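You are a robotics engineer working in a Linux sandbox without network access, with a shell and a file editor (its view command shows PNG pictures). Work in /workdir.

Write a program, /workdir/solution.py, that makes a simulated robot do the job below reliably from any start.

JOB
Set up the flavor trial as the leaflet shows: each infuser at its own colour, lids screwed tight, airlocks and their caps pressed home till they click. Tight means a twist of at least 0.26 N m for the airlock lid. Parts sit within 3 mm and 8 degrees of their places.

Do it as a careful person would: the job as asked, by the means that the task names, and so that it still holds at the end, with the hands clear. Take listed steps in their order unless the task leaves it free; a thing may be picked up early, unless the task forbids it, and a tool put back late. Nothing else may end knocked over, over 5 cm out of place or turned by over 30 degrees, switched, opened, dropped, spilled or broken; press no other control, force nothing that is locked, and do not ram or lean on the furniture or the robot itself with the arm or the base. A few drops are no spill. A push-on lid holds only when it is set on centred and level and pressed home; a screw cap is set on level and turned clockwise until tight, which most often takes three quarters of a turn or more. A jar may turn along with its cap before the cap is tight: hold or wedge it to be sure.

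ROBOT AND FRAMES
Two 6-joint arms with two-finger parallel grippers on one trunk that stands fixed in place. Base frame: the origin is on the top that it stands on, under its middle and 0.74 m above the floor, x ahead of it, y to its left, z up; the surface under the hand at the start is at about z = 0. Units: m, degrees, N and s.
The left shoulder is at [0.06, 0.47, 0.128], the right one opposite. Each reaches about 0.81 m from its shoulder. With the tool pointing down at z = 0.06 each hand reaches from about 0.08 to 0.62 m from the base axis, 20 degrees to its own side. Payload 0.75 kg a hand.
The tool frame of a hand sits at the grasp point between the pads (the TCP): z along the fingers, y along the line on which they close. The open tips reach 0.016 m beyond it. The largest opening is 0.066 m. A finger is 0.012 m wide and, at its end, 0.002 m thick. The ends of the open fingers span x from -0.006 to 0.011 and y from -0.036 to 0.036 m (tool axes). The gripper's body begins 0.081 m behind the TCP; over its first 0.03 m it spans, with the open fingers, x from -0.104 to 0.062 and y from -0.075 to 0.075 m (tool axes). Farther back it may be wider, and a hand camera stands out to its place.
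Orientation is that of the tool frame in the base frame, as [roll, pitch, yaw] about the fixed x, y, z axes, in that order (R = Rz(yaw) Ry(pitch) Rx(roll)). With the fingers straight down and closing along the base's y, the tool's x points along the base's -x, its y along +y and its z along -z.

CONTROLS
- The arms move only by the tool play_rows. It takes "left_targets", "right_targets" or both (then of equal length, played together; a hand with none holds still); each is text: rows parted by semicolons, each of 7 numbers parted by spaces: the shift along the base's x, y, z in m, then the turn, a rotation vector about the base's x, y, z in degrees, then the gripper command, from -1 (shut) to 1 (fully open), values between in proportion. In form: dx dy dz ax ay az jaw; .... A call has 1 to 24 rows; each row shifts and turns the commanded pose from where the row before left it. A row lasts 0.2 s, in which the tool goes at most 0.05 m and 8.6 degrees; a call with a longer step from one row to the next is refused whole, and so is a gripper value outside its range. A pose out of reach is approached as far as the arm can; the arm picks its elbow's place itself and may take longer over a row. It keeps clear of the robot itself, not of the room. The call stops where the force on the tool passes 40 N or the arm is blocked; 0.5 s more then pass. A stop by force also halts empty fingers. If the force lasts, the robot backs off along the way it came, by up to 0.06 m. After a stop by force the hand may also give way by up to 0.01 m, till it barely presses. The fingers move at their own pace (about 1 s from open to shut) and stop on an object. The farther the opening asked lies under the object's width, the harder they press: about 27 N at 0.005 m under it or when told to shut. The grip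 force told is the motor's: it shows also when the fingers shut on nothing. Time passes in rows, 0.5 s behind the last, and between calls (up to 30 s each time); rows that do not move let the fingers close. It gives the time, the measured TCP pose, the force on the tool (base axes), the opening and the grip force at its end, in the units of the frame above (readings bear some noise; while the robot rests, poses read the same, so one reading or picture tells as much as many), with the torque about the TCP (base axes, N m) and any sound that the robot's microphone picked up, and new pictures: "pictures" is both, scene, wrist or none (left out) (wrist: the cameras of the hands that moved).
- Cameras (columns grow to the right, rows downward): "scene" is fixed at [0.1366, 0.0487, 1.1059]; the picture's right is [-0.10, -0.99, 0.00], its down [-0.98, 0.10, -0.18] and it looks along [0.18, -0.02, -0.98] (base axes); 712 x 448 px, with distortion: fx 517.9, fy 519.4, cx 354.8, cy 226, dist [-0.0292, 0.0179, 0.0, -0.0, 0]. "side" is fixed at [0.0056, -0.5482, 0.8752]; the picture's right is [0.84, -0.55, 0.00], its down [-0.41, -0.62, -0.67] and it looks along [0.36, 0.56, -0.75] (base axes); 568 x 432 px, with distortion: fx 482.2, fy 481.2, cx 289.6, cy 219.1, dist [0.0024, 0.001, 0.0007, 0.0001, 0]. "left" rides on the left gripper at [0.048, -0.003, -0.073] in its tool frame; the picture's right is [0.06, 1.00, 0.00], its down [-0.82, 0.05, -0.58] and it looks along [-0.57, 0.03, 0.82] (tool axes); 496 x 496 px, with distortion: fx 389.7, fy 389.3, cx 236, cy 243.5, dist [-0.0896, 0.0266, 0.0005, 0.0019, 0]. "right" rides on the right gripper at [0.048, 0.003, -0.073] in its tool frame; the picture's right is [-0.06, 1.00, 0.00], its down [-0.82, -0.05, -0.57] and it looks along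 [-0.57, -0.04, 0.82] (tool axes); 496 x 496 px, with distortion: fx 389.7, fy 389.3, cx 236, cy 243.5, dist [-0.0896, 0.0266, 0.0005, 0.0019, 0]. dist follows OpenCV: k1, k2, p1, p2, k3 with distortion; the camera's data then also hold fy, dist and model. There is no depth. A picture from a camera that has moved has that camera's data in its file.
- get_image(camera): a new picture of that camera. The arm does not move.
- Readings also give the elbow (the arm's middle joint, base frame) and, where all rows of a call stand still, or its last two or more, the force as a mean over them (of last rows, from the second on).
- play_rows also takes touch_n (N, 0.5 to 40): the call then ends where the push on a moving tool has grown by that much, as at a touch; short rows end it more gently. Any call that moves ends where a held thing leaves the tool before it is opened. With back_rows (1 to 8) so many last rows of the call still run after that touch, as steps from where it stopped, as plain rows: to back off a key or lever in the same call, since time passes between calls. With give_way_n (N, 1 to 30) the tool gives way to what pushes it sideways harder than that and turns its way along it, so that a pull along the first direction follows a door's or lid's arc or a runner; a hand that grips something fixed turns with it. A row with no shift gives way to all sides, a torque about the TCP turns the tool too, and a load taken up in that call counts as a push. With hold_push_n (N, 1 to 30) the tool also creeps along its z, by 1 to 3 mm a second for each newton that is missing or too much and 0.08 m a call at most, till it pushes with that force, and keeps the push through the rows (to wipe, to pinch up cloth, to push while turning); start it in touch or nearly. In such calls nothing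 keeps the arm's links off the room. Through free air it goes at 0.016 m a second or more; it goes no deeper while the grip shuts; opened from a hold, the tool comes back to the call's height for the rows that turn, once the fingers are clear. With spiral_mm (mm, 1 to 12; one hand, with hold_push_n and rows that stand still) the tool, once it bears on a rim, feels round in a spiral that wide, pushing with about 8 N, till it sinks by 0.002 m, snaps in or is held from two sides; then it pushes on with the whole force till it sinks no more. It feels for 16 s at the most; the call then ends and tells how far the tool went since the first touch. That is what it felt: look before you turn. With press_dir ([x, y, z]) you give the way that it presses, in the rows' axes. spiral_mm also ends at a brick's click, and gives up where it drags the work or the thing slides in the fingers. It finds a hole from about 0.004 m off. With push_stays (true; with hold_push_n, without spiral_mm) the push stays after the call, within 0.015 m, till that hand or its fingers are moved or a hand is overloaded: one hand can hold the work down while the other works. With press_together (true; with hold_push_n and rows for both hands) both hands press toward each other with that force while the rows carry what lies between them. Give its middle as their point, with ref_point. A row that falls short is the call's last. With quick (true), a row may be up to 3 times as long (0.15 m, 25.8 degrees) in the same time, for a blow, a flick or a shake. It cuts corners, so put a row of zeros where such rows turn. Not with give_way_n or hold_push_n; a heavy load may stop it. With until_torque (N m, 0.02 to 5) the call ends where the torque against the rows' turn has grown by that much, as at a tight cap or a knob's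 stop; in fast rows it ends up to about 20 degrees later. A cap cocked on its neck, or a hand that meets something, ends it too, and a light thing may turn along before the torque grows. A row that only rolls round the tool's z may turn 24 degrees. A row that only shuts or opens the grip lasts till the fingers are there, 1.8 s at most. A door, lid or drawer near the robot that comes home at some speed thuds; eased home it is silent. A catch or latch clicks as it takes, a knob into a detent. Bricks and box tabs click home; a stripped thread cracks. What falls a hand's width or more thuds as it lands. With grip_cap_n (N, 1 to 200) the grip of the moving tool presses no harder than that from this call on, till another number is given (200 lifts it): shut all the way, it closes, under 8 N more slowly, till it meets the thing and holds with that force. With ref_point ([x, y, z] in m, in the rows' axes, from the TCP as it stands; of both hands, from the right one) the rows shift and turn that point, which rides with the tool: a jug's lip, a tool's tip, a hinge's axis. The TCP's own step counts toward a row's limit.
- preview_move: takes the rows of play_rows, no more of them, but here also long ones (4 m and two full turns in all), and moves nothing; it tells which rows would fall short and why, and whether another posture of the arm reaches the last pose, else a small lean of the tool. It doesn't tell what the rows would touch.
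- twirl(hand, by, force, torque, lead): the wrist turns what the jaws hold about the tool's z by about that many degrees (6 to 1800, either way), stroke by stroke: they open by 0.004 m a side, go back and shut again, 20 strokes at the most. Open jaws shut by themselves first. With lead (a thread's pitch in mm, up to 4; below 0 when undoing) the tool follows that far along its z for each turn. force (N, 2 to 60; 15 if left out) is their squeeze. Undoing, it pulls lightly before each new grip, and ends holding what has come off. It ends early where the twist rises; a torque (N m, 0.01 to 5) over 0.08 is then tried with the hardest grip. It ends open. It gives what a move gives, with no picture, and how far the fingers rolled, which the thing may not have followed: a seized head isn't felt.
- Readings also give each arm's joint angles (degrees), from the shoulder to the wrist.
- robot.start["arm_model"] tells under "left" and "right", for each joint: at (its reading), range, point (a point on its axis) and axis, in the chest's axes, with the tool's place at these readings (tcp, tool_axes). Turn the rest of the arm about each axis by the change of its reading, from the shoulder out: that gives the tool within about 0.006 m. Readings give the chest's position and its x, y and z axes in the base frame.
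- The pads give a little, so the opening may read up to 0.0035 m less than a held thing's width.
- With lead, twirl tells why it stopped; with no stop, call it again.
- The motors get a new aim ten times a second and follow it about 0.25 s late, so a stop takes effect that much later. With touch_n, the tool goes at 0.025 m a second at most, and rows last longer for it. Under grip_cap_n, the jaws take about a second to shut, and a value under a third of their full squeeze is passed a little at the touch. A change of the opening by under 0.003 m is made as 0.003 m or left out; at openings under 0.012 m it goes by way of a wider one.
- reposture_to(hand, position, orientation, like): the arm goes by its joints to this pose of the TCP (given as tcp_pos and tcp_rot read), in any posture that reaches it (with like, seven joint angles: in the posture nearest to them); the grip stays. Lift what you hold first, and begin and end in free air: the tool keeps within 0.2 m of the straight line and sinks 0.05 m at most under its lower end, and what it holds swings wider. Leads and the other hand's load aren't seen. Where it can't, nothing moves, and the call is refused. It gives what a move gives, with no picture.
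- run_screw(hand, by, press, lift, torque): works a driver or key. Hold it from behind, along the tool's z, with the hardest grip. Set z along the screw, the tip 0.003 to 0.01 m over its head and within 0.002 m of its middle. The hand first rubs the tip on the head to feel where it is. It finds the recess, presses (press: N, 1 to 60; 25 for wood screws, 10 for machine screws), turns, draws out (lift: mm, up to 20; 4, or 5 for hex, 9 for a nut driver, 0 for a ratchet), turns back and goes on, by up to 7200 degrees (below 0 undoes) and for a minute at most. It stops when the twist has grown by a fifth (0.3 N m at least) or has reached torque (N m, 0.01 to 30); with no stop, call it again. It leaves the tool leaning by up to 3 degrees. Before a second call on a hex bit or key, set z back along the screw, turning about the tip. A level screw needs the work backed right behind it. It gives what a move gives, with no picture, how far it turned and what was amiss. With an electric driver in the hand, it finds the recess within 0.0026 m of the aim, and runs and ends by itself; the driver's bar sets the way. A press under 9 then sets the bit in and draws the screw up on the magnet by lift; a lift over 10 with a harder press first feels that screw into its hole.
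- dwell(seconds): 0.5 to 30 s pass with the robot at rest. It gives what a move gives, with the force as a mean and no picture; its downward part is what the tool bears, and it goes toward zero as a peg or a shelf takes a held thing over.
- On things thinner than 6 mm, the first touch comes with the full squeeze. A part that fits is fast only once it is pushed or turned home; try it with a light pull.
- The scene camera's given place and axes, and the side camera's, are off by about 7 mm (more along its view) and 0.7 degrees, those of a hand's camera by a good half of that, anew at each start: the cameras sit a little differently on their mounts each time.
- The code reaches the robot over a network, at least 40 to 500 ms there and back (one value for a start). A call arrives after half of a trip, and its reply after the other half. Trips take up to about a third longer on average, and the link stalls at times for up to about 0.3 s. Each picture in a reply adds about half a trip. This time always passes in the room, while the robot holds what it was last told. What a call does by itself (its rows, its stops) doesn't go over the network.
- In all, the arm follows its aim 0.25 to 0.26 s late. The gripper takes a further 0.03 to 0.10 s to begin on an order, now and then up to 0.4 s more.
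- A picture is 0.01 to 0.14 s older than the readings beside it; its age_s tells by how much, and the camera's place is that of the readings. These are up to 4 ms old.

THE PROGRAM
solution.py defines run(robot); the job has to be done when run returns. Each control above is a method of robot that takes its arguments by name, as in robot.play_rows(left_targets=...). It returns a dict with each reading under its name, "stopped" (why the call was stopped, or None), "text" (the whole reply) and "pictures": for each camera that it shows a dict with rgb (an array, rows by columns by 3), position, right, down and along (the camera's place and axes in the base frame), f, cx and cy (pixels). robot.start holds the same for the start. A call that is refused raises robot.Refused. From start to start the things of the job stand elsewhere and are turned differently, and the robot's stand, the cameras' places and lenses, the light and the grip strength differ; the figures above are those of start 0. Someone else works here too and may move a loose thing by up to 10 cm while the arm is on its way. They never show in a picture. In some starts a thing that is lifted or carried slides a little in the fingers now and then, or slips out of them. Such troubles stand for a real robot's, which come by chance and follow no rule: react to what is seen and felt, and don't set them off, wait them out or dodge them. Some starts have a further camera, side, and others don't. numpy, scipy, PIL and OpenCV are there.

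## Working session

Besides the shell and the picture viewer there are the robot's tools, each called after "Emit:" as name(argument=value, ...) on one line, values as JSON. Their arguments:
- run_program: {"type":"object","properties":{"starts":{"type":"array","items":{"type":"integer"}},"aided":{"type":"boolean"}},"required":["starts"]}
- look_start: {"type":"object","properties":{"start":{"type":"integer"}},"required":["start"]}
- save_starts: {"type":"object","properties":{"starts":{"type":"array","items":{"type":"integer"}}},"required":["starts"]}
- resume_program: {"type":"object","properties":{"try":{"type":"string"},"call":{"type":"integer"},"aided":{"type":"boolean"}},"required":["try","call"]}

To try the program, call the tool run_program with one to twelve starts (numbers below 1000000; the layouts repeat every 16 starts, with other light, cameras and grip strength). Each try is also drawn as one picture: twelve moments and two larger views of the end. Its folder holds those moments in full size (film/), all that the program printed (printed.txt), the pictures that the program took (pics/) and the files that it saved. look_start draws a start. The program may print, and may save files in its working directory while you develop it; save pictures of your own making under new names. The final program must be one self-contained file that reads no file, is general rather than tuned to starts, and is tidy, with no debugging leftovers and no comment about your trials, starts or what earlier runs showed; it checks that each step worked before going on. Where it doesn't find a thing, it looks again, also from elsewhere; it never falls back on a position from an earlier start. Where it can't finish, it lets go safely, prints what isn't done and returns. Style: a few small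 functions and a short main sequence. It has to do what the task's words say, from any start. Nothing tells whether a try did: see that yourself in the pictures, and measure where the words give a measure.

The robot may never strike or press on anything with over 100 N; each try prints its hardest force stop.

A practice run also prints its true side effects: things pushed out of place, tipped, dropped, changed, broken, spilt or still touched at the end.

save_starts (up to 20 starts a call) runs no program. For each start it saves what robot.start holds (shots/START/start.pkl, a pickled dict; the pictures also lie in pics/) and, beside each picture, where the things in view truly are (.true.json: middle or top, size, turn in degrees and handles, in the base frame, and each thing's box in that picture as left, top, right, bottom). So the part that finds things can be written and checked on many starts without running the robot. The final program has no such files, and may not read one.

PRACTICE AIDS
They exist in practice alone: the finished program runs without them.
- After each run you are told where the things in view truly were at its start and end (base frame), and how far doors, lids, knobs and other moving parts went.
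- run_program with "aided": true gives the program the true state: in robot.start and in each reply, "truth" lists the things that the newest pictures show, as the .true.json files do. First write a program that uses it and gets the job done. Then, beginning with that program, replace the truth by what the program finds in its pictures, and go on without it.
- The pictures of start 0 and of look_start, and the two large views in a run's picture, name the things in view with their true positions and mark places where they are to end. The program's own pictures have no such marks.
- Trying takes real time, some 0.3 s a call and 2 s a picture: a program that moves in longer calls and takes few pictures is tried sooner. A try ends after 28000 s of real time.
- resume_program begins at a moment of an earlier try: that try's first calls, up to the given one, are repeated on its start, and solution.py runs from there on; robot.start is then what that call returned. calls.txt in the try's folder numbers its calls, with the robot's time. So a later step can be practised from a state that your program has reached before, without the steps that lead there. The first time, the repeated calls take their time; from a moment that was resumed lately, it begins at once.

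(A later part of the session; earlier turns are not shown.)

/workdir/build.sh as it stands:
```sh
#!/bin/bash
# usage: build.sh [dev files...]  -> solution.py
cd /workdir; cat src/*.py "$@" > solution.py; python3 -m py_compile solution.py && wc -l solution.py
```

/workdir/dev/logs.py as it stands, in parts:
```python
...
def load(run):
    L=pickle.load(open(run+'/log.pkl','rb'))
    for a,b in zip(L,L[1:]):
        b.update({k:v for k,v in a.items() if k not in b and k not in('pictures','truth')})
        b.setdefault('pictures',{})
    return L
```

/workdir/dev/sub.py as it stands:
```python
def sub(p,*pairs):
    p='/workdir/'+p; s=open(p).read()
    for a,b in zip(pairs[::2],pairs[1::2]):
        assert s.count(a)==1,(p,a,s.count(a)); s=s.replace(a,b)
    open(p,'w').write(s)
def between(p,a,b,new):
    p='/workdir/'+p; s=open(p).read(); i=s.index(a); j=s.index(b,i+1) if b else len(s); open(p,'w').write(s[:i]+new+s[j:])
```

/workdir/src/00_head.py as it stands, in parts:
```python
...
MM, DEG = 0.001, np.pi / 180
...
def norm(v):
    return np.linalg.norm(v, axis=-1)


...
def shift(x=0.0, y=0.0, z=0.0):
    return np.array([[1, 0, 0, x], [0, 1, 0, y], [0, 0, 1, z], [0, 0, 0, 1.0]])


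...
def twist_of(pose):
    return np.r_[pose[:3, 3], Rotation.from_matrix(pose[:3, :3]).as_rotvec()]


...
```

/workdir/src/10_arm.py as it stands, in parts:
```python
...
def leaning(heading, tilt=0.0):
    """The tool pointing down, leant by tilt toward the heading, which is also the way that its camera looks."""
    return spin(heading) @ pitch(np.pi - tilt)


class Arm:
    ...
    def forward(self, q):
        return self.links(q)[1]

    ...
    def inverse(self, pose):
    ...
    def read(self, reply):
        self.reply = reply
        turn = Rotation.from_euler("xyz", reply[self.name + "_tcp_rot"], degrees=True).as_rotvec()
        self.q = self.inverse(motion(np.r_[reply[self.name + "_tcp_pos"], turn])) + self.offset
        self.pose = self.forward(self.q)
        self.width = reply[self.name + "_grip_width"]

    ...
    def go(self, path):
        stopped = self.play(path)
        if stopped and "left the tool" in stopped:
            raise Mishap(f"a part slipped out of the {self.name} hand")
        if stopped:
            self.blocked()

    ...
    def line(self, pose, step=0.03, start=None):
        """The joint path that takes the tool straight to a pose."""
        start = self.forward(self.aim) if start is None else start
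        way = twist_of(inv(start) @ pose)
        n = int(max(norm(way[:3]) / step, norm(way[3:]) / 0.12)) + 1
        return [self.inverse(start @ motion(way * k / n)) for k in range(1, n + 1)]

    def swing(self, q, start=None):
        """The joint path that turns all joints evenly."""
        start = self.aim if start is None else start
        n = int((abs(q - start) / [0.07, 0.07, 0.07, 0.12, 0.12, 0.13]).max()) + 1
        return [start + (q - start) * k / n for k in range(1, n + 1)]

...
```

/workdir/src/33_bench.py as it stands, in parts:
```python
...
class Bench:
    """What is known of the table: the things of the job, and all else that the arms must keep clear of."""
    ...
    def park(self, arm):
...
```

```bash
cd /workdir && cat > dev/t41.py <<'E'
import pickle,glob,sys,numpy as np
np.set_printoptions(suppress=True, precision=2, linewidth=220)
D=[d for f in glob.glob(f'runs/{sys.argv[1]}_*/x5.pkl') for d in pickle.load(open(f,'rb'))]
for rows in sorted({d[0] for d in D}):
    R=np.array([d[1] for d in D if d[0]==rows]); Q=np.array([d[2] for d in D if d[0]==rows]); L=np.linalg.norm(R[...,:2],axis=-1)
    print('rows',rows,len(R)); print(' median',np.median(L,0)); print(' p90',np.percentile(L,90,0)); print(' max',L.max(0)); print(' z mean',R[...,2].mean(0),'sd',R[...,2].std(0))
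    print(' joint err sd at arrival',Q[:,0].std(0)); print(' dq in nudge1 sd',(Q[:,1]-Q[:,0]).std(0)); print(' dq in step sd',(Q[:,6]-Q[:,5]).std(0))
E
python3 dev/t41.py 041
```

```text
rows 1 42
 median [1.68 0.88 0.76 0.89 1.11 0.64 0.62 0.52 0.45 0.52]
 p90 [3.1  1.87 1.58 1.72 2.23 1.4  1.11 1.16 1.35 1.22]
 max [4.48 2.92 2.3  2.11 2.79 2.28 1.58 1.7  1.74 2.65]
 z mean [-0.44 -1.45 -1.81 -1.82 -0.26 -1.3  -0.19 -0.79 -0.03 -0.6 ] sd [2.26 2.48 2.4  2.48 2.61 2.46 2.57 2.7  2.62 2.75]
 joint err sd at arrival [0.21 0.36 0.43 0.2  0.25 0.29]
 dq in nudge1 sd [0.03 0.14 0.2  0.47 0.36 0.13]
 dq in step sd [0.03 0.08 0.2  0.12 0.22 0.18]
rows 2 42
 median [1.82 0.89 0.78 0.68 0.98 0.75 0.71 0.59 0.71 0.63]
 p90 [3.78 1.32 1.59 1.72 2.3  1.33 1.23 1.15 1.34 1.45]
 max [5.4  1.78 2.56 2.83 3.13 1.9  1.96 2.48 1.67 3.26]
 z mean [ 0.05 -1.17 -1.54 -1.76  0.11 -0.92  0.3  -0.75 -0.02 -0.83] sd [2.63 2.6  2.51 2.6  2.53 2.49 2.51 2.35 2.57 2.37]
 joint err sd at arrival [0.24 0.3  0.34 0.23 0.29 0.29]
 dq in nudge1 sd [0.05 0.11 0.15 0.55 0.42 0.23]
 dq in step sd [0.03 0.08 0.21 0.09 0.18 0.15]
```

```bash
cd /workdir && python3 - <<'E'
import pickle,glob,sys,numpy as np
np.set_printoptions(suppress=True, precision=2, linewidth=220)
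D=[d for f in sorted(glob.glob(f'runs/041_*/x5.pkl')) for d in pickle.load(open(f,'rb'))]
for d in [D[k] for k in (0,1,5,16,31,44,60)]:
    print(d[0]); print(np.c_[d[1],d[2]])
E
```

```text
1
[[-0.48 -0.79  0.7   0.02 -0.07  0.03  0.21 -0.14 -0.48]
 [-1.31  0.88  0.   -0.05 -0.12  0.12  0.31  0.22 -0.57]
 [-0.33  1.28  0.4  -0.09 -0.18  0.16  0.16  0.13 -0.65]
 [ 0.94 -0.48  1.2  -0.08 -0.15  0.11  0.1  -0.35 -0.61]
 [ 2.01 -1.93  5.01 -0.06 -0.2  -0.41  0.03 -0.29 -0.55]
 [ 0.7  -0.1   3.3  -0.06 -0.16 -0.31  0.03  0.17 -0.46]
 [ 0.26  0.48  4.9  -0.04 -0.23 -0.54  0.01  0.57 -0.43]
 [ 0.26  0.58  4.8  -0.05 -0.25 -0.5   0.01  0.54 -0.44]
 [ 0.46  0.48  5.1  -0.06 -0.21 -0.6   0.02  0.62 -0.45]
 [-0.61 -1.06  4.9  -0.09 -0.2  -0.53  0.51  0.37 -0.5 ]]
2
[[-4.24 -3.34 -4.8   0.36  0.59 -0.19  0.68  0.1  -0.55]
 [-0.64 -0.73 -5.59  0.39  0.57  0.05 -0.79 -0.01 -0.6 ]
 [ 1.81  1.2  -5.26  0.41  0.53  0.07 -1.8   0.13 -0.66]
 [-2.81 -0.31 -6.49  0.38  0.58 -0.02 -0.11  0.47 -0.83]
 [-2.05 -1.05 -3.29  0.35  0.45 -0.27 -0.11  0.44 -1.04]
 [ 1.25  0.58 -3.17  0.36  0.44 -0.17 -1.35  0.3  -0.91]
 [ 1.    0.4  -2.57  0.41  0.37 -0.14 -1.43  0.25 -0.81]
 [ 0.53  0.22 -2.88  0.38  0.36 -0.08 -1.26  0.19 -0.5 ]
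 [ 0.57 -0.02 -1.68  0.35  0.31 -0.19 -1.14  0.24 -0.47]
 [-1.05 -0.21 -2.49  0.36  0.3  -0.12 -0.69  0.33 -0.43]]
2
[[ 1.05 -0.43 -1.5   0.12 -0.03  0.39 -0.39 -0.55 -0.16]
 [ 0.38 -0.49 -1.9   0.12  0.04  0.32 -0.25 -0.41 -0.16]
 [-1.06  2.34 -2.2   0.1  -0.13  0.61 -0.27  0.05 -0.16]
 [-0.16 -0.95 -1.9   0.13 -0.07  0.51 -0.11 -0.61 -0.15]
 [ 0.46 -1.96  1.5   0.13  0.02 -0.26 -0.11 -0.21 -0.15]
 [-0.26 -0.95  1.1   0.14  0.01 -0.2  -0.12  0.02 -0.12]
 [-0.06 -1.25  2.3   0.13  0.11 -0.59 -0.1   0.3  -0.27]
 [ 0.25  0.86 -0.9   0.18  0.03  0.15 -0.52  0.04  0.19]
 [-0.09  1.39 -1.4   0.15  0.1   0.11 -0.45  0.22  0.16]
 [-1.05  0.07 -1.3   0.18  0.12  0.05 -0.17  0.13  0.17]]
1
[[-0.12 -0.19 -1.5  -0.01  0.11  0.13  0.02 -0.02 -0.14]
 [-0.22 -0.29 -1.6  -0.01  0.08  0.19  0.02 -0.05 -0.14]
 [-0.22 -0.17 -1.6  -0.02  0.03  0.26  0.06 -0.16 -0.15]
 [-0.32 -0.27 -1.6  -0.01  0.    0.3   0.06 -0.18 -0.14]
 [-0.12 -0.27 -0.6  -0.04  0.03  0.07  0.06  0.03 -0.17]
 [-0.11 -0.15 -0.8  -0.05 -0.02  0.18  0.09 -0.12 -0.17]
 [-0.2   0.04  0.    0.03 -0.02  0.02 -0.   -0.01 -0.11]
 [-0.2   0.04 -0.4   0.03 -0.02  0.1  -0.   -0.08 -0.11]
 [ 0.11  0.68  1.1   0.   -0.01 -0.2   0.07  0.02 -0.03]
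 [ 0.23  0.37  1.    0.01 -0.08 -0.08 -0.02 -0.06 -0.02]]
2
[[ 1.53  2.73  2.1  -0.39 -0.33  0.08  0.03  0.16 -0.43]
 [-0.17  0.66  1.2  -0.4  -0.2   0.06  0.76  0.04 -0.4 ]
 [ 0.1   0.28 -0.9  -0.42  0.05  0.11  0.8  -0.03 -0.41]
 [ 0.2   0.18 -1.1  -0.42  0.08  0.1   0.8  -0.05 -0.42]
 [ 0.61 -2.64  1.9  -0.43  0.17 -0.6   1.18 -0.06 -0.42]
 [ 0.18  1.13 -0.6  -0.45  0.14 -0.09  0.71  0.36 -0.46]
 [-0.    1.04  0.6  -0.38  0.12 -0.29  0.62  0.55 -0.39]
 [ 0.92 -0.01 -1.3  -0.44  0.18 -0.01  0.7  -0.07 -0.45]
 [ 1.34 -0.42 -1.5  -0.42  0.21 -0.01  0.63 -0.22 -0.44]
 [-1.08  1.66 -1.7  -0.46  0.18  0.08  0.92  0.53 -0.47]]
1
[[ 0.62 -2.16  1.2  -0.22 -0.56  0.55 -0.03 -0.35  0.02]
 [-0.31 -0.69  0.6  -0.19 -0.61  0.73  0.34 -0.74  0.06]
 [-0.31 -0.71  0.1  -0.17 -0.55  0.75  0.29 -0.72  0.09]
 [-1.06  0.15  0.1  -0.22 -0.58  0.79  0.7  -0.85 -0.06]
 [-0.23  1.7   2.5  -0.22 -0.44  0.14  0.76 -0.65 -0.07]
 [ 0.08  0.73  0.7  -0.19 -0.35  0.36  0.47 -0.66  0.06]
 [ 0.59  0.21  2.6  -0.22 -0.35 -0.01  0.34 -0.25  0.03]
 [-0.15 -0.64  0.6  -0.22 -0.31  0.32  0.37 -0.26  0.03]
 [ 0.17 -0.42  0.7  -0.22 -0.34  0.34  0.33 -0.39  0.03]
 [ 0.16 -0.52  0.5  -0.27 -0.32  0.35  0.42 -0.37 -0.03]]
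1
[[-0.08 -0.84  1.9   0.02 -0.17 -0.1   0.11 -0.07  0.09]
 [-0.08  0.71  1.7   0.04 -0.48  0.43 -0.17 -0.32 -0.02]
 [-0.24  1.39  1.9   0.05 -0.41  0.28 -0.27 -0.04 -0.03]
 [ 0.74 -1.06  1.3   0.01 -0.48  0.49  0.02 -0.8  -0.03]
 [ 1.12 -1.66  2.31  0.02 -0.43  0.23  0.03 -0.72 -0.02]
 [-2.04  0.4   1.6  -0.01 -0.47  0.43  0.3  -0.06 -0.12]
 [-1.47 -0.41  2.9   0.03 -0.44  0.13  0.25 -0.01  0.01]
 [-0.09  0.52  2.8   0.01 -0.49  0.23 -0.09 -0.17 -0.04]
 [ 1.02  0.88  2.4   0.   -0.34  0.07 -0.31 -0.12 -0.07]
 [ 0.61  0.02  2.2  -0.01 -0.31  0.06 -0.09 -0.19 -0.16]]
```

```bash
cd /workdir && cat > dev/x6.py <<'E'


def run(robot):
    import pickle
    open('/workdir/dev/cfg.json').read()
    np.set_printoptions(suppress=True, precision=2, linewidth=220)
    b = Bench(robot); arm = b.arms[0]; b.park(arm); f = open('x6.txt', 'w')
    pose = shift(.33, .06, .22) @ leaning(-30 * DEG)
    arm.go(arm.swing(arm.inverse(shift(z=.03) @ pose))); arm.aim = arm.q; arm.go(arm.line(pose)); q0 = arm.q; c0 = arm.inverse(arm.command); p0 = arm.pose
    def raw(dq, rows=1, tag=''):
        before = arm.command; arm.command = arm.forward(arm.inverse(before) + np.array(dq) * DEG)
        step = np.r_[(arm.command - before)[:3, 3], twist_of(arm.command @ inv(before))[3:] / DEG]
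        arm.read(robot.play_rows(left_targets=';'.join([" ".join(f"{v:.7f}" for v in [*step, 1])] + ['0 0 0 0 0 0 1'] * (rows - 1))))
        print(tag, 't %.1f' % arm.reply['t'], (arm.inverse(arm.command) - c0) / DEG, (arm.q - q0) / DEG, (arm.pose - p0)[:3, 3] * 1000, file=f, flush=True)
    for k in range(4): raw(np.zeros(6), 1, 'still')
    raw(np.zeros(6), 15, 'long')
    for j, s in ((4, .2), (3, .2), (0, .15), (2, .3), (1, .3)):
        for d in [1] * 4 + [-1] * 7 + [1] * 3: raw(np.eye(6)[j] * s * d, 1, 'q%d' % (j + 1))
E
./build.sh dev/x6.py
```

```text
1379 solution.py
```

Emit:
run_program(starts=[49], aided=true)

```text
start 49: the program ran to its end; ended at 78 s after 80 calls; force stops 0; side effects: none; picture: runs/042_start49/film.png
truly, at the start (base frame, m): jar holder middle [0.315, -0.015, 0.017], turned -86.0 degrees; trial jar middle [0.149, 0.249, 0.048], turned -17.0 degrees; ginger infuser middle [0.465, 0.281, 0.024], turned -133.0 degrees; airlock bell middle [0.337, -0.379, 0.019], turned -133.0 degrees; trial jar middle [0.285, 0.253, 0.048], turned 98.0 degrees; berry infuser middle [0.188, 0.359, 0.024], turned -174.0 degrees; airlock bell middle [0.279, -0.304, 0.019], turned -22.0 degrees; trial jar middle [0.384, 0.24, 0.048], turned -78.0 degrees; mint infuser middle [0.286, 0.352, 0.024], turned -90.0 degrees; airlock bell middle [0.45, -0.264, 0.019], turned -107.0 degrees; stick thermometer middle [0.405, -0.1, 0.067], turned -90.0 degrees; airlock lid middle [0.178, -0.232, 0.011], turned 15.0 degrees; airlock body middle [0.476, 0.148, 0.018], turned -61.0 degrees; airlock cap middle [0.112, 0.1, 0.006], turned 139.0 degrees; airlock lid middle [0.305, -0.238, 0.011], turned -90.0 degrees; airlock body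 middle [0.488, -0.069, 0.018], turned -17.0 degrees
truly, at the end (base frame, m): jar holder middle [0.315, -0.015, 0.017], turned -86.0 degrees; trial jar middle [0.149, 0.249, 0.048], turned -17.0 degrees; ginger infuser middle [0.465, 0.281, 0.024], turned -133.0 degrees; airlock bell middle [0.337, -0.379, 0.019], turned -133.0 degrees; trial jar middle [0.285, 0.253, 0.048], turned 98.0 degrees; berry infuser middle [0.188, 0.359, 0.024], turned -174.0 degrees; airlock bell middle [0.279, -0.304, 0.019], turned -22.0 degrees; trial jar middle [0.384, 0.24, 0.048], turned -78.0 degrees; mint infuser middle [0.286, 0.352, 0.024], turned -90.0 degrees; airlock bell middle [0.45, -0.264, 0.019], turned -107.0 degrees; stick thermometer middle [0.405, -0.1, 0.067], turned -90.0 degrees; airlock lid middle [0.178, -0.232, 0.011], turned 15.0 degrees; airlock body middle [0.476, 0.148, 0.018], turned -61.0 degrees; airlock cap middle [0.112, 0.1, 0.006], turned 139.0 degrees; airlock lid middle [0.305, -0.238, 0.011], turned -90.0 degrees; airlock body middle [0.488, -0.069, 0.018], turned -17.0 degrees
```

```bash
cd /workdir && sed 's/  */ /g' runs/042_start49/x6.txt
```

```text
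still t 13.6 [ 0. 0. 0. -0. -0. -0.] [-0.01 0.01 0. 0. -0.01 -0.01] [ 0.1 -0. -0.1]
still t 14.4 [-0. 0. 0. -0. -0. -0.] [-0.01 0.06 -0.08 -0. 0.02 -0.01] [ 0.2 -0.1 -0.1]
still t 15.3 [-0. 0. -0. -0. 0. -0.] [ 0.01 -0.06 0.15 -0.05 -0.18 -0. ] [ 0.2 -0.1 -0.2]
still t 16.1 [-0. 0. -0. -0. 0. -0.] [ 0.01 -0.01 0.06 -0.05 -0.14 -0.01] [ 0.3 -0.2 -0.2]
long t 19.7 [-0. 0. -0. -0. 0. -0.] [ 0. 0.01 0.06 -0.05 -0.16 -0.01] [ 0.4 -0.3 -0.4]
q5 t 20.5 [-0. 0. -0. -0. 0.2 -0. ] [ 0. 0.06 -0.03 -0.05 -0.13 -0.01] [ 0.5 -0.4 -0.4]
q5 t 21.3 [-0. 0. -0. -0. 0.4 -0. ] [ 0.02 -0.12 0.34 -0.04 -0.53 0.12] [ 0.6 -0.8 -0.7]
q5 t 22.2 [-0. 0. -0. -0. 0.6 -0. ] [ 0.03 -0.04 0.21 -0.05 -0.03 0.12] [-0.3 0.2 -0.7]
q5 t 23.1 [-0. 0. -0. -0. 0.8 -0. ] [ 0.02 0.02 0.11 -0.09 -0.08 0.09] [ 0.2 -0. -0.7]
q5 t 23.9 [-0. 0. -0. -0. 0.6 -0. ] [ 0.05 0.03 0.11 -0.19 -0.05 0.09] [ 0.2 0.1 -0.8]
q5 t 24.7 [-0. 0. -0. -0. 0.4 -0. ] [ 0.05 0.03 0.11 -0.19 -0.05 0.09] [ 0.2 0.1 -0.8]
q5 t 25.5 [-0. 0. -0. -0. 0.2 -0. ] [ 0.05 0.12 -0.07 -0.33 -0.22 0.16] [ 1.2 -0.5 -0.6]
q5 t 26.3 [-0. 0. -0. -0. 0. -0.] [ 0.05 0.16 -0.12 -0.33 -0.21 0.16] [ 1.3 -0.6 -0.7]
q5 t 27.1 [-0. 0. -0. -0. -0.2 0. ] [ 0.05 0.14 -0.08 -0.33 -0.24 0.16] [ 1.3 -0.6 -0.8]
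q5 t 27.9 [-0. 0. -0. -0. -0.4 0. ] [ 0.04 0.17 -0.12 -0.33 -0.22 0.15] [ 1.4 -0.6 -0.8]
q5 t 28.8 [-0. 0. -0. -0. -0.6 0. ] [ 0.04 0.15 -0.08 -0.33 -0.25 0.15] [ 1.4 -0.6 -0.9]
q5 t 29.6 [-0. 0. -0. -0. -0.4 0. ] [ 0.05 0.18 -0.12 -0.33 -0.23 0.15] [ 1.4 -0.7 -0.9]
q5 t 30.4 [-0. 0. -0. -0. -0.2 0. ] [ 0.05 0.18 -0.12 -0.33 -0.23 0.15] [ 1.4 -0.7 -0.9]
q5 t 31.2 [-0. 0. -0. -0. 0. 0.] [ 0.07 0.19 -0.11 -0.38 -0.34 0.16] [ 1.6 -1. -1. ]
q4 t 32.0 [-0. 0. -0. 0.2 0. 0. ] [ 0.03 0.14 -0.01 -0.28 -0.43 0.15] [ 1.7 -1. -1.1]
q4 t 32.8 [-0. 0. -0. 0.4 0. 0. ] [ 0.03 0.18 -0.11 -0.28 -0.38 0.26] [ 1.7 -1.1 -1. ]
q4 t 33.6 [-0. 0. -0. 0.6 0. 0. ] [ 0.04 0.16 -0.07 -0.28 -0.4 0.27] [ 1.6 -1.1 -1. ]
q4 t 34.5 [-0. 0. -0. 0.8 0. 0. ] [ 0.04 0.16 -0.07 -0.28 -0.4 0.27] [ 1.6 -1.1 -1. ]
q4 t 35.3 [-0. 0. -0. 0.6 0. 0. ] [ 0.04 0.16 -0.07 -0.28 -0.4 0.27] [ 1.6 -1.1 -1. ]
q4 t 36.1 [-0. 0. -0. 0.4 0. 0. ] [ 0.04 0.16 -0.07 -0.28 -0.4 0.27] [ 1.6 -1.1 -1. ]
q4 t 36.9 [-0. 0. -0. 0.2 0. 0. ] [ 0.04 0.16 -0.07 -0.28 -0.4 0.27] [ 1.6 -1.1 -1. ]
q4 t 37.8 [-0. 0. -0. -0. 0. 0.] [ 0.07 0.37 -0.44 -0.43 -0.05 0.24] [ 1.7 -0.9 -0.9]
q4 t 38.6 [-0. 0. -0. -0.2 0. 0. ] [ 0.07 0.38 -0.48 -0.43 -0.02 0.24] [ 1.7 -0.9 -0.8]
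q4 t 39.4 [-0. 0. -0. -0.4 0. 0. ] [ 0.06 0.37 -0.47 -0.43 -0.03 0.23] [ 1.8 -0.8 -0.8]
q4 t 40.2 [-0. 0. -0. -0.6 0. 0. ] [ 0.14 0.27 -0.25 -0.8 -0.19 0.3 ] [ 2.2 -0.4 -1. ]
q4 t 41.0 [-0. 0. -0. -0.4 0. 0. ] [ 0.18 0.45 -0.59 -0.99 0.07 0.27] [ 2.5 -0.3 -0.8]
q4 t 41.8 [-0. 0. -0. -0.2 0. 0. ] [ 0.17 0.47 -0.63 -0.99 0.08 0.26] [ 2.6 -0.3 -0.8]
q4 t 42.7 [-0. 0. -0. -0. 0. 0.] [ 0.17 0.5 -0.68 -0.99 0.1 0.26] [ 2.6 -0.4 -0.8]
q1 t 43.5 [ 0.15 0. -0. -0. 0. 0. ] [ 0.19 0.47 -0.64 -0.99 -0.12 0.29] [ 2.9 -1. -0.7]
q1 t 44.3 [ 0.3 0. -0. -0. 0. 0. ] [ 0.19 0.45 -0.6 -0.99 -0.15 0.29] [ 2.9 -1. -0.8]
q1 t 45.1 [ 0.45 0. -0. -0. 0. 0. ] [ 0.18 0.46 -0.6 -0.99 -0.17 0.28] [ 3. -1. -0.9]
q1 t 45.9 [ 0.6 0. -0. -0. 0. 0. ] [ 0.19 0.49 -0.65 -0.99 -0.14 0.29] [ 3. -1.1 -0.9]
q1 t 46.7 [ 0.45 0. -0. -0. 0. 0. ] [ 0.18 0.45 -0.56 -0.99 -0.19 0.28] [ 3. -1. -1.]
q1 t 47.8 [ 0.3 0. -0. -0. 0. 0. ] [ 0.21 0.5 -0.66 -0.99 0.09 0.3 ] [ 2.4 -0.6 -0.9]
q1 t 48.6 [ 0.15 0. -0. -0. 0. 0. ] [ 0.17 0.44 -0.56 -0.9 0. 0.29] [ 2.4 -0.6 -0.9]
q1 t 49.4 [-0. 0. -0. -0. 0. 0.] [ 0.17 0.69 -0.99 -1. 0.22 0.15] [ 3. -0.8 -0.9]
q1 t 50.2 [-0.15 0. -0. -0. 0. 0. ] [ 0.12 0.71 -1.05 -0.9 0.21 0.03] [ 3.2 -0.9 -0.8]
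q1 t 51.0 [-0.3 0. -0. -0. 0. 0. ] [ 0.12 0.7 -1.01 -0.9 0.18 0.03] [ 3.2 -0.9 -0.9]
q1 t 51.8 [-0.45 0. -0. -0. 0. 0. ] [ 0.13 0.74 -1.1 -0.9 0.23 0.04] [ 3.2 -1. -0.8]
q1 t 52.6 [-0.3 0. -0. -0. 0. 0. ] [ 0.12 0.78 -1.15 -0.9 0.24 0.04] [ 3.3 -1.1 -0.9]
q1 t 53.5 [-0.15 0. -0. -0. 0. 0. ] [ 0.11 0.68 -0.95 -0.85 0.01 0.05] [ 3.4 -1.3 -1. ]
q1 t 54.3 [ 0. 0. -0. -0. 0. 0.] [ 0.12 0.69 -0.96 -0.85 -0. 0.05] [ 3.4 -1.4 -1.1]
q3 t 55.1 [ 0. 0. 0.3 -0. -0. 0. ] [ 0.11 0.57 -0.66 -0.85 -0.17 0.16] [ 3.3 -1.2 -1.5]
q3 t 55.9 [ 0. 0. 0.6 -0. 0. 0. ] [ 0.14 0.36 -0.3 -0.66 -0.18 0.24] [ 2. -0.9 -1.5]
q3 t 56.7 [ 0. 0. 0.9 -0. -0. 0. ] [ 0.16 0.23 -0.07 -0.71 -0.38 0.25] [ 2. -0.9 -1.6]
q3 t 57.5 [ 0. 0. 1.2 -0. -0. 0. ] [ 0.14 0.28 -0.13 -0.66 -0.27 0.24] [ 1.9 -0.8 -1.7]
q3 t 58.4 [ 0. 0. 0.9 -0. -0. 0. ] [ 0.14 0.17 0.08 -0.66 -0.38 0.25] [ 1.7 -0.6 -1.8]
q3 t 59.2 [ 0. 0. 0.6 -0. -0. 0. ] [ 0.11 0.38 -0.27 -0.71 0.13 0.29] [ 1.6 0.2 -1.8]
q3 t 60.0 [ 0. 0. 0.3 -0. -0. 0. ] [ 0.12 0.41 -0.36 -0.71 -0.05 0.2 ] [ 2.1 -0.5 -1.7]
q3 t 60.8 [ 0. 0. -0. -0. -0. 0.] [ 0.11 0.44 -0.39 -0.71 -0.03 0.19] [ 2.2 -0.5 -1.7]
q3 t 61.6 [ 0. 0. -0.3 -0. -0. 0. ] [ 0.1 0.56 -0.65 -0.71 -0.12 0.19] [ 2.9 -1.3 -1.5]
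q3 t 62.4 [ 0. 0. -0.6 -0. -0. 0. ] [ 0.11 0.85 -1.21 -0.76 0.28 0.16] [ 3.1 -1.4 -1.2]
q3 t 63.4 [ 0. 0. -0.9 -0. -0. 0. ] [ 0.09 1.5 -2.56 -0.91 0.93 -0.02] [ 4.5 -2.2 -0.1]
q3 t 64.2 [ 0. 0. -0.6 -0. -0. 0. ] [ 0.08 1.31 -2.19 -0.81 0.48 0. ] [ 4.7 -2.7 -0.3]
q3 t 65.0 [ 0. 0. -0.3 -0. -0. 0. ] [ 0.06 0.89 -1.41 -0.57 0.12 0.07] [ 3.6 -2.3 -0.6]
q3 t 65.8 [ 0. 0. -0. -0. -0. 0.] [ 0.06 0.65 -0.94 -0.52 -0.24 0.1 ] [ 3.4 -2.3 -0.8]
q2 t 66.6 [ 0. 0.3 -0. -0. -0. 0. ] [ 0.07 0.44 -0.52 -0.42 -0.49 0.15] [ 2.9 -2.3 -1.1]
q2 t 67.5 [ 0. 0.6 -0. -0. -0. 0. ] [ 0.06 0.34 -0.29 -0.38 -0.53 0.16] [ 2.5 -2. -1.4]
q2 t 68.3 [ 0. 0.9 -0. -0. -0. 0. ] [ 0.06 0.73 -0.96 -0.47 0.02 0.22] [ 2.8 -1.9 -1.4]
q2 t 69.1 [ 0. 1.2 -0. -0. -0. 0. ] [ 0.03 0.71 -0.89 -0.43 -0.17 0.2 ] [ 3.2 -2.2 -1.6]
q2 t 69.9 [ 0. 0.9 -0. -0. -0. 0. ] [ 0.07 0.63 -0.67 -0.47 -0.4 0.23] [ 3.2 -2.5 -2. ]
q2 t 70.7 [ 0. 0.6 -0. -0. -0. 0. ] [ 0.07 0.77 -0.9 -0.47 -0.09 0.22] [ 3. -2.2 -2.1]
q2 t 71.7 [ 0. 0.3 -0. -0. -0. 0. ] [ 0.02 0.75 -0.89 -0.43 0.02 0.19] [ 2.9 -1.7 -1.9]
q2 t 72.5 [ 0. 0. -0. -0. -0. 0.] [ 0.04 0.74 -0.92 -0.52 0.1 0.17] [ 2.9 -1.4 -1.7]
q2 t 73.4 [ 0. -0.3 -0. -0. -0. 0. ] [ 0.07 0.81 -1.06 -0.62 0.22 0.17] [ 2.9 -1.4 -1.6]
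q2 t 74.2 [ 0. -0.6 -0. -0. -0. 0. ] [ 0.07 0.76 -1.01 -0.62 0.22 0.17] [ 2.8 -1.2 -1.4]
q2 t 75.0 [ 0. -0.9 -0. -0. -0. 0. ] [ 0.05 0.63 -0.81 -0.62 0.14 0.15] [ 2.7 -0.8 -1.3]
q2 t 75.8 [ 0. -0.6 -0. -0. -0. 0. ] [ 0.07 0.47 -0.56 -0.66 -0.26 0.17] [ 3.1 -1.3 -1.2]
q2 t 76.6 [ 0. -0.3 -0. -0. -0. 0. ] [ 0.08 0.45 -0.52 -0.66 -0.28 0.18] [ 3. -1.3 -1.2]
q2 t 77.4 [ 0. 0. -0. -0. -0. 0.] [ 0.04 0.53 -0.65 -0.57 -0.04 0.17] [ 2.7 -1. -1.2]
```

```bash
cd /workdir && cat > dev/x6.py <<'E'


def run(robot):
    import pickle
    open('/workdir/dev/cfg.json').read()
    b = Bench(robot); arm = b.arms[0]; b.park(arm); out = []
    for pose in (shift(.33, .06, .22) @ leaning(-30 * DEG), shift(.33, .16, .14) @ leaning(20 * DEG)):
        arm.go(arm.swing(arm.inverse(shift(z=.03) @ pose))); arm.aim = arm.q; arm.go(arm.line(pose))
        def raw(dq, j):
            before = arm.command; arm.command = arm.forward(arm.inverse(before) + np.array(dq) * DEG)
            step = np.r_[(arm.command - before)[:3, 3], twist_of(arm.command @ inv(before))[3:] / DEG]
            arm.read(robot.play_rows(left_targets=" ".join(f"{v:.7f}" for v in [*step, 1])))
            r = arm.reply; out.append((j, arm.inverse(arm.command) / DEG, arm.q / DEG, np.array(r['left_joint angles']), np.array(r['left_tcp_pos']), np.array(r['left_tcp_rot']), r['left_ft_force'], r['left_moment']))
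        for j in (4, 3, 0, 2, 1):
            for d in [1] * 7 + [-1] * 14 + [1] * 7: raw(np.eye(6)[j] * .25 * d, j)
    pickle.dump(out, open('x6.pkl', 'wb'))
E
./build.sh dev/x6.py
```

```text
1377 solution.py
```

Emit:
run_program(starts=[49], aided=true)

```text
start 49: the program ran to its end; ended at 246 s after 287 calls; force stops 0; side effects: none; picture: runs/043_start49/film.png
truly, at the start (base frame, m): jar holder middle [0.315, -0.015, 0.017], turned -86.0 degrees; trial jar middle [0.149, 0.249, 0.048], turned -17.0 degrees; ginger infuser middle [0.465, 0.281, 0.024], turned -133.0 degrees; airlock bell middle [0.337, -0.379, 0.019], turned -133.0 degrees; trial jar middle [0.285, 0.253, 0.048], turned 98.0 degrees; berry infuser middle [0.188, 0.359, 0.024], turned -174.0 degrees; airlock bell middle [0.279, -0.304, 0.019], turned -22.0 degrees; trial jar middle [0.384, 0.24, 0.048], turned -78.0 degrees; mint infuser middle [0.286, 0.352, 0.024], turned -90.0 degrees; airlock bell middle [0.45, -0.264, 0.019], turned -107.0 degrees; stick thermometer middle [0.405, -0.1, 0.067], turned -90.0 degrees; airlock lid middle [0.178, -0.232, 0.011], turned 15.0 degrees; airlock body middle [0.476, 0.148, 0.018], turned -61.0 degrees; airlock cap middle [0.112, 0.1, 0.006], turned 139.0 degrees; airlock lid middle [0.305, -0.238, 0.011], turned -90.0 degrees; airlock body middle [0.488, -0.069, 0.018], turned -17.0 degrees
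truly, at the end (base frame, m): jar holder middle [0.315, -0.015, 0.017], turned -86.0 degrees; trial jar middle [0.149, 0.249, 0.048], turned -17.0 degrees; ginger infuser middle [0.465, 0.281, 0.024], turned -133.0 degrees; airlock bell middle [0.337, -0.379, 0.019], turned -133.0 degrees; trial jar middle [0.285, 0.253, 0.048], turned 98.0 degrees; berry infuser middle [0.188, 0.359, 0.024], turned -174.0 degrees; airlock bell middle [0.279, -0.304, 0.019], turned -22.0 degrees; trial jar middle [0.384, 0.24, 0.048], turned -78.0 degrees; mint infuser middle [0.286, 0.352, 0.024], turned -90.0 degrees; airlock bell middle [0.45, -0.264, 0.019], turned -107.0 degrees; stick thermometer middle [0.405, -0.1, 0.067], turned -90.0 degrees; airlock lid middle [0.178, -0.232, 0.011], turned 15.0 degrees; airlock body middle [0.476, 0.148, 0.018], turned -61.0 degrees; airlock cap middle [0.112, 0.1, 0.006], turned 139.0 degrees; airlock lid middle [0.305, -0.238, 0.011], turned -90.0 degrees; airlock body middle [0.488, -0.069, 0.018], turned -17.0 degrees
```

```bash
cd /workdir && python3 - <<'E'
import pickle,numpy as np,cv2
D=pickle.load(open('runs/043_start49/x6.pkl','rb'))
C=np.array([d[1] for d in D]);Q=np.array([d[2] for d in D]);J=np.array([d[3] for d in D])[:,[0,1,3,4,5,6]]
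print(C[0].round(2),Q[0].round(2),J[0]); print(C[150].round(2),Q[150].round(2),J[150])
im=np.full((900,1500,3),255,np.uint8)
for j in range(6):
    for a,b in ((0,140),(140,280)):
        s=np.sign(np.median(J[a:b,j])*np.median(Q[a:b,j])) if j in(0,3,5) else 1
        off=np.median(Q[a:b,j]-s*J[a:b,j])
        for arr,col in ((C[a:b,j],(0,0,0)),(Q[a:b,j],(0,160,0)),(s*J[a:b,j]+off,(0,0,255))):
            pts=np.c_[20+np.arange(a,b)*5.2, 75+150*j-38*(arr-C[a+27,j])].astype(np.int32); cv2.polylines(im,[pts],False,col,1,cv2.LINE_AA)
    cv2.putText(im,'q%d'%(j+1),(2,20+150*j),0,.5,(0,0,0))
cv2.imwrite('v/a.png',im)
E
```

```text
[ 62.18  28.97  48.89   1.35 101.45  27.36] [ 51.63  30.44  41.11  -1.51 108.05  26.47] [ 51.7  30.3  41.3  -1.5 107.9  26.5]
[57.43  6.99 99.32 -0.27 69.23 71.74] [48.46  9.73 94.27  0.71 76.7  68.69] [48.5  9.7 94.3  0.7 76.7 68.7]
```

View /workdir/v/a.png

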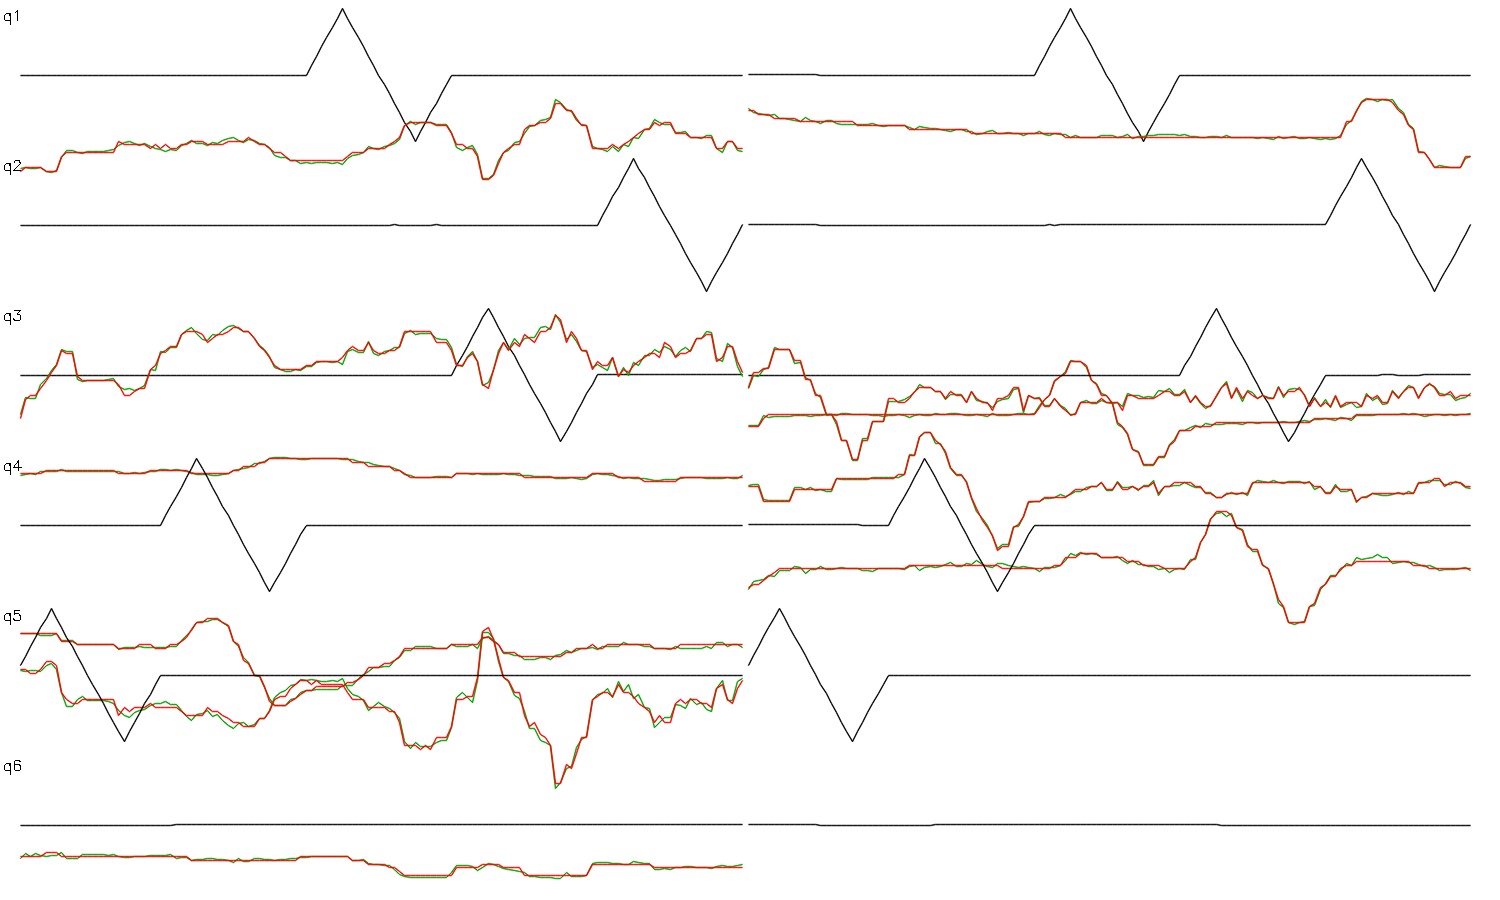

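```bash
cd /workdir && ls runs/043_start49; head -c 2500 runs/043_start49/calls.txt
```

```text
calls.txt
film
film.png
pics
printed.txt
solution.py
x6.pkl
1 4.7 s play_rows
2 5.5 s reposture_to
3 10.9 s play_rows
4 12.0 s play_rows
5 12.8 s play_rows
6 13.6 s play_rows
7 14.4 s play_rows
8 15.2 s play_rows
9 16.1 s play_rows
10 16.9 s play_rows
11 17.7 s play_rows
12 18.5 s play_rows
13 19.3 s play_rows
14 20.1 s play_rows
15 21.0 s play_rows
16 21.8 s play_rows
17 22.6 s play_rows
18 23.4 s play_rows
19 24.2 s play_rows
20 25.0 s play_rows
21 25.9 s play_rows
22 26.7 s play_rows
23 27.5 s play_rows
24 28.3 s play_rows
25 29.2 s play_rows
26 30.0 s play_rows
27 30.8 s play_rows
28 31.6 s play_rows
29 32.5 s play_rows
30 33.3 s play_rows
31 34.1 s play_rows
32 34.9 s play_rows
33 35.7 s play_rows
34 36.5 s play_rows
35 37.4 s play_rows
36 38.5 s play_rows
37 39.3 s play_rows
38 40.2 s play_rows
39 41.0 s play_rows
40 41.8 s play_rows
41 42.6 s play_rows
42 43.4 s play_rows
43 44.2 s play_rows
44 45.0 s play_rows
45 45.9 s play_rows
46 46.7 s play_rows
47 47.5 s play_rows
48 48.3 s play_rows
49 49.1 s play_rows
50 49.9 s play_rows
51 50.8 s play_rows
52 51.6 s play_rows
53 52.4 s play_rows
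54 53.2 s play_rows
55 54.0 s play_rows
56 54.9 s play_rows
57 55.7 s play_rows
58 56.5 s play_rows
59 57.3 s play_rows
60 58.1 s play_rows
61 58.9 s play_rows
62 59.8 s play_rows
63 60.6 s play_rows
64 61.4 s play_rows
65 62.2 s play_rows
66 63.0 s play_rows
67 63.8 s play_rows
68 64.6 s play_rows
69 65.4 s play_rows
70 66.5 s play_rows
71 67.3 s play_rows
72 68.1 s play_rows
73 68.9 s play_rows
74 69.7 s play_rows
75 70.5 s play_rows
76 71.3 s play_rows
77 72.2 s play_rows
78 73.0 s play_rows
79 73.8 s play_rows
80 74.6 s play_rows
81 75.4 s play_rows
82 76.3 s play_rows
83 77.1 s play_rows
84 77.9 s play_rows
85 78.7 s play_rows
86 79.5 s play_rows
87 80.3 s play_rows
88 81.2 s play_rows
89 82.0 s play_rows
90 82.8 s play_rows
91 83.6 s play_rows
92 84.4 s play_rows
93 85.2 s play_rows
94 86.0 s play_rows
95 86.9 s play_rows
96 87.7 s play_rows
97 88.7 s play_rows
98 89.5 s play_rows
99 90.3 s play_rows
100 91.2 s play_rows
101 92.0 s play_rows
102 92.8 s play_rows
103 93.6 s play_rows
104 94.4 s play_rows
105 95.2 s play_rows
106 96.0 s play_rows
107 96.9 s play_rows
108 97.7 s play_rows
109 98.5 s play_rows
110 99.3 s play_rows
111 100.1 s play_rows
112 100.9 s play_rows
113 101.8 s play_rows
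114 102.6 s play_rows
115 103.4 s play_rows
116 104.2 s play_rows
117 105.0 s play_rows
118 105.8 s play_rows
119 106.7 s play_rows
120 107.5 s play_rows
121 108.3 s play_rows
122 109.1 s play_rows
123 109.9 s play_rows
124 110.7 s
```

```bash
cd /workdir && python3 - <<'E'
import pickle,numpy as np,cv2
D=pickle.load(open('runs/043_start49/x6.pkl','rb'))
for k in (0,60,139,140,200): print(D[k][3:])
s=pickle.load(open('shots/0/start.pkl','rb')); print(s['arm_model']['left']['range'] if 'range' in s['arm_model']['left'] else s['arm_model']['left'].keys())
E
ls runs/043_start49/film | head -20; cat runs/043_start49/printed.txt
```

```text
(array([ 51.7,  30.3,   0. ,  41.3,  -1.5, 107.9,  26.5]), array([0.3674, 0.0895, 0.2515]), array([178.9,   1. , 155.3]), [16.6, 7.9, 14.0], [-1.54, 0.72, -0.27])
(array([ 52.1,  30.6,   0. ,  40.9,  -2.9, 109.4,  26.5]), array([0.3656, 0.0932, 0.2517]), array([177.1,   0.5, 155.4]), [3.3, 23.1, 1.0], [-2.0, -0.2, -0.08])
(array([ 51.6,  30.9,   0. ,  41. ,  -1.8, 109.1,  26.2]), array([0.367 , 0.092 , 0.2485]), array([178. ,   0. , 155.3]), [11.7, 5.8, 16.1], [-1.72, 0.66, -0.17])
(array([48.2, 10. ,  0. , 93.8,  0.8, 76. , 68.3]), array([0.3265, 0.1676, 0.1418]), array([-179.5,   -0.6, -159.7]), [7.7, -8.4, 1.3], [0.03, 0.1, -0.07])
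(array([49.5,  9.4,  0. , 94.4,  0.5, 75.5, 68.7]), array([0.3194, 0.1634, 0.1434]), array([-179.1,   -0.2, -160.6]), [6.4, -6.3, 1.6], [0.11, 0.06, 0.0])
[[-175.0, 175.0], [-104.0, 70.0], [0.0, 0.0], [2.0, 178.0], [-175.0, 175.0], [-105.0, 126.0], [-175.0, 175.0]]
00_0s.png
01_16s.png
02_33s.png
03_56s.png
04_72s.png
05_89s.png
06_106s.png
07_125s.png
08_146s.png
09_181s.png
10_213s.png
11_246s.png
```

View /workdir/runs/043_start49/film.png

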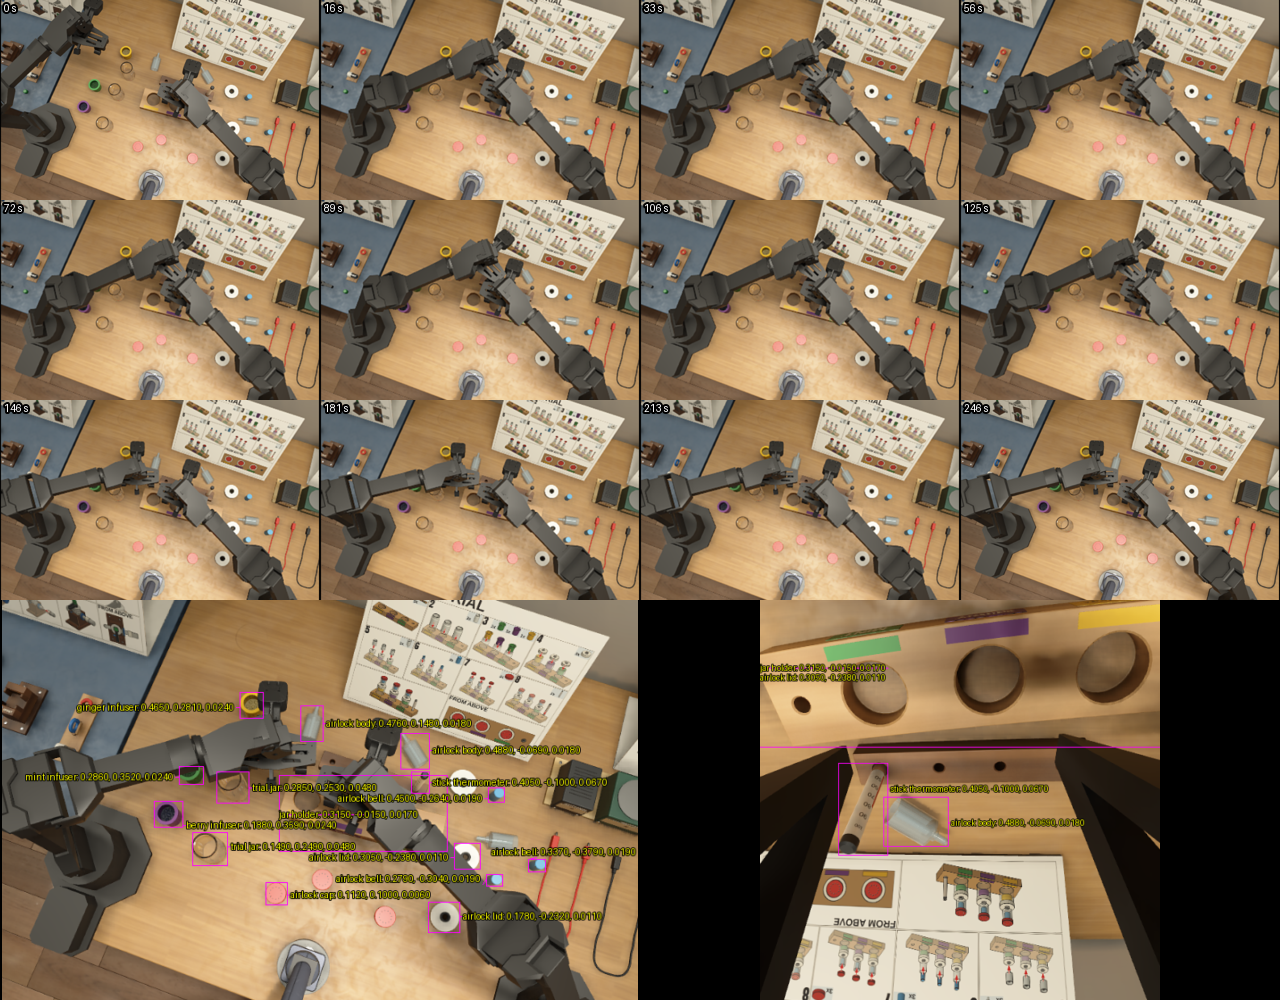

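```bash
cd /workdir && python3 - <<'E'
exec(open('dev/sub.py').read())
sub('dev/x6.py',"arm = b.arms[0]; b.park(arm);","arm = b.arms[0]; b.park(b.arms[1]); b.park(arm);","for d in [1] * 7 + [-1] * 14 + [1] * 7: raw(np.eye(6)[j] * .25 * d, j)","for d in [1] * 6 + [0] * 4 + [-1] * 12 + [1] * 6: raw(np.eye(6)[j] * [.15, .25, .25, .12, .12][j] * d, j)")
E
./build.sh dev/x6.py; cat > dev/t43.py <<'E'
import pickle,numpy as np,cv2,sys,glob
im=np.full((900,1500,3),255,np.uint8)
for f,cols in zip(sorted(glob.glob(f'runs/{sys.argv[1]}_*/x6.pkl')),((0,0,255),(255,100,0))):
  D=pickle.load(open(f,'rb'))
  C=np.array([d[1] for d in D]);Q=np.array([d[2] for d in D])
  for j in range(5):
    for a,b in ((0,140),(140,280)):
        for arr,col in ((C[a:b,j],(0,0,0)),(Q[a:b,j],cols)):
            pts=np.c_[20+np.arange(a,b)*5.2, 90+175*j-(55 if j in (1,2) else 100)*(arr-C[a+27,j])].astype(np.int32); cv2.polylines(im,[pts],False,col,1,cv2.LINE_AA)
    cv2.putText(im,'q%d'%(j+1),(2,20+175*j),0,.5,(0,0,0))
cv2.imwrite('v/a.png',im)
E
```

```text
1377 solution.py
```

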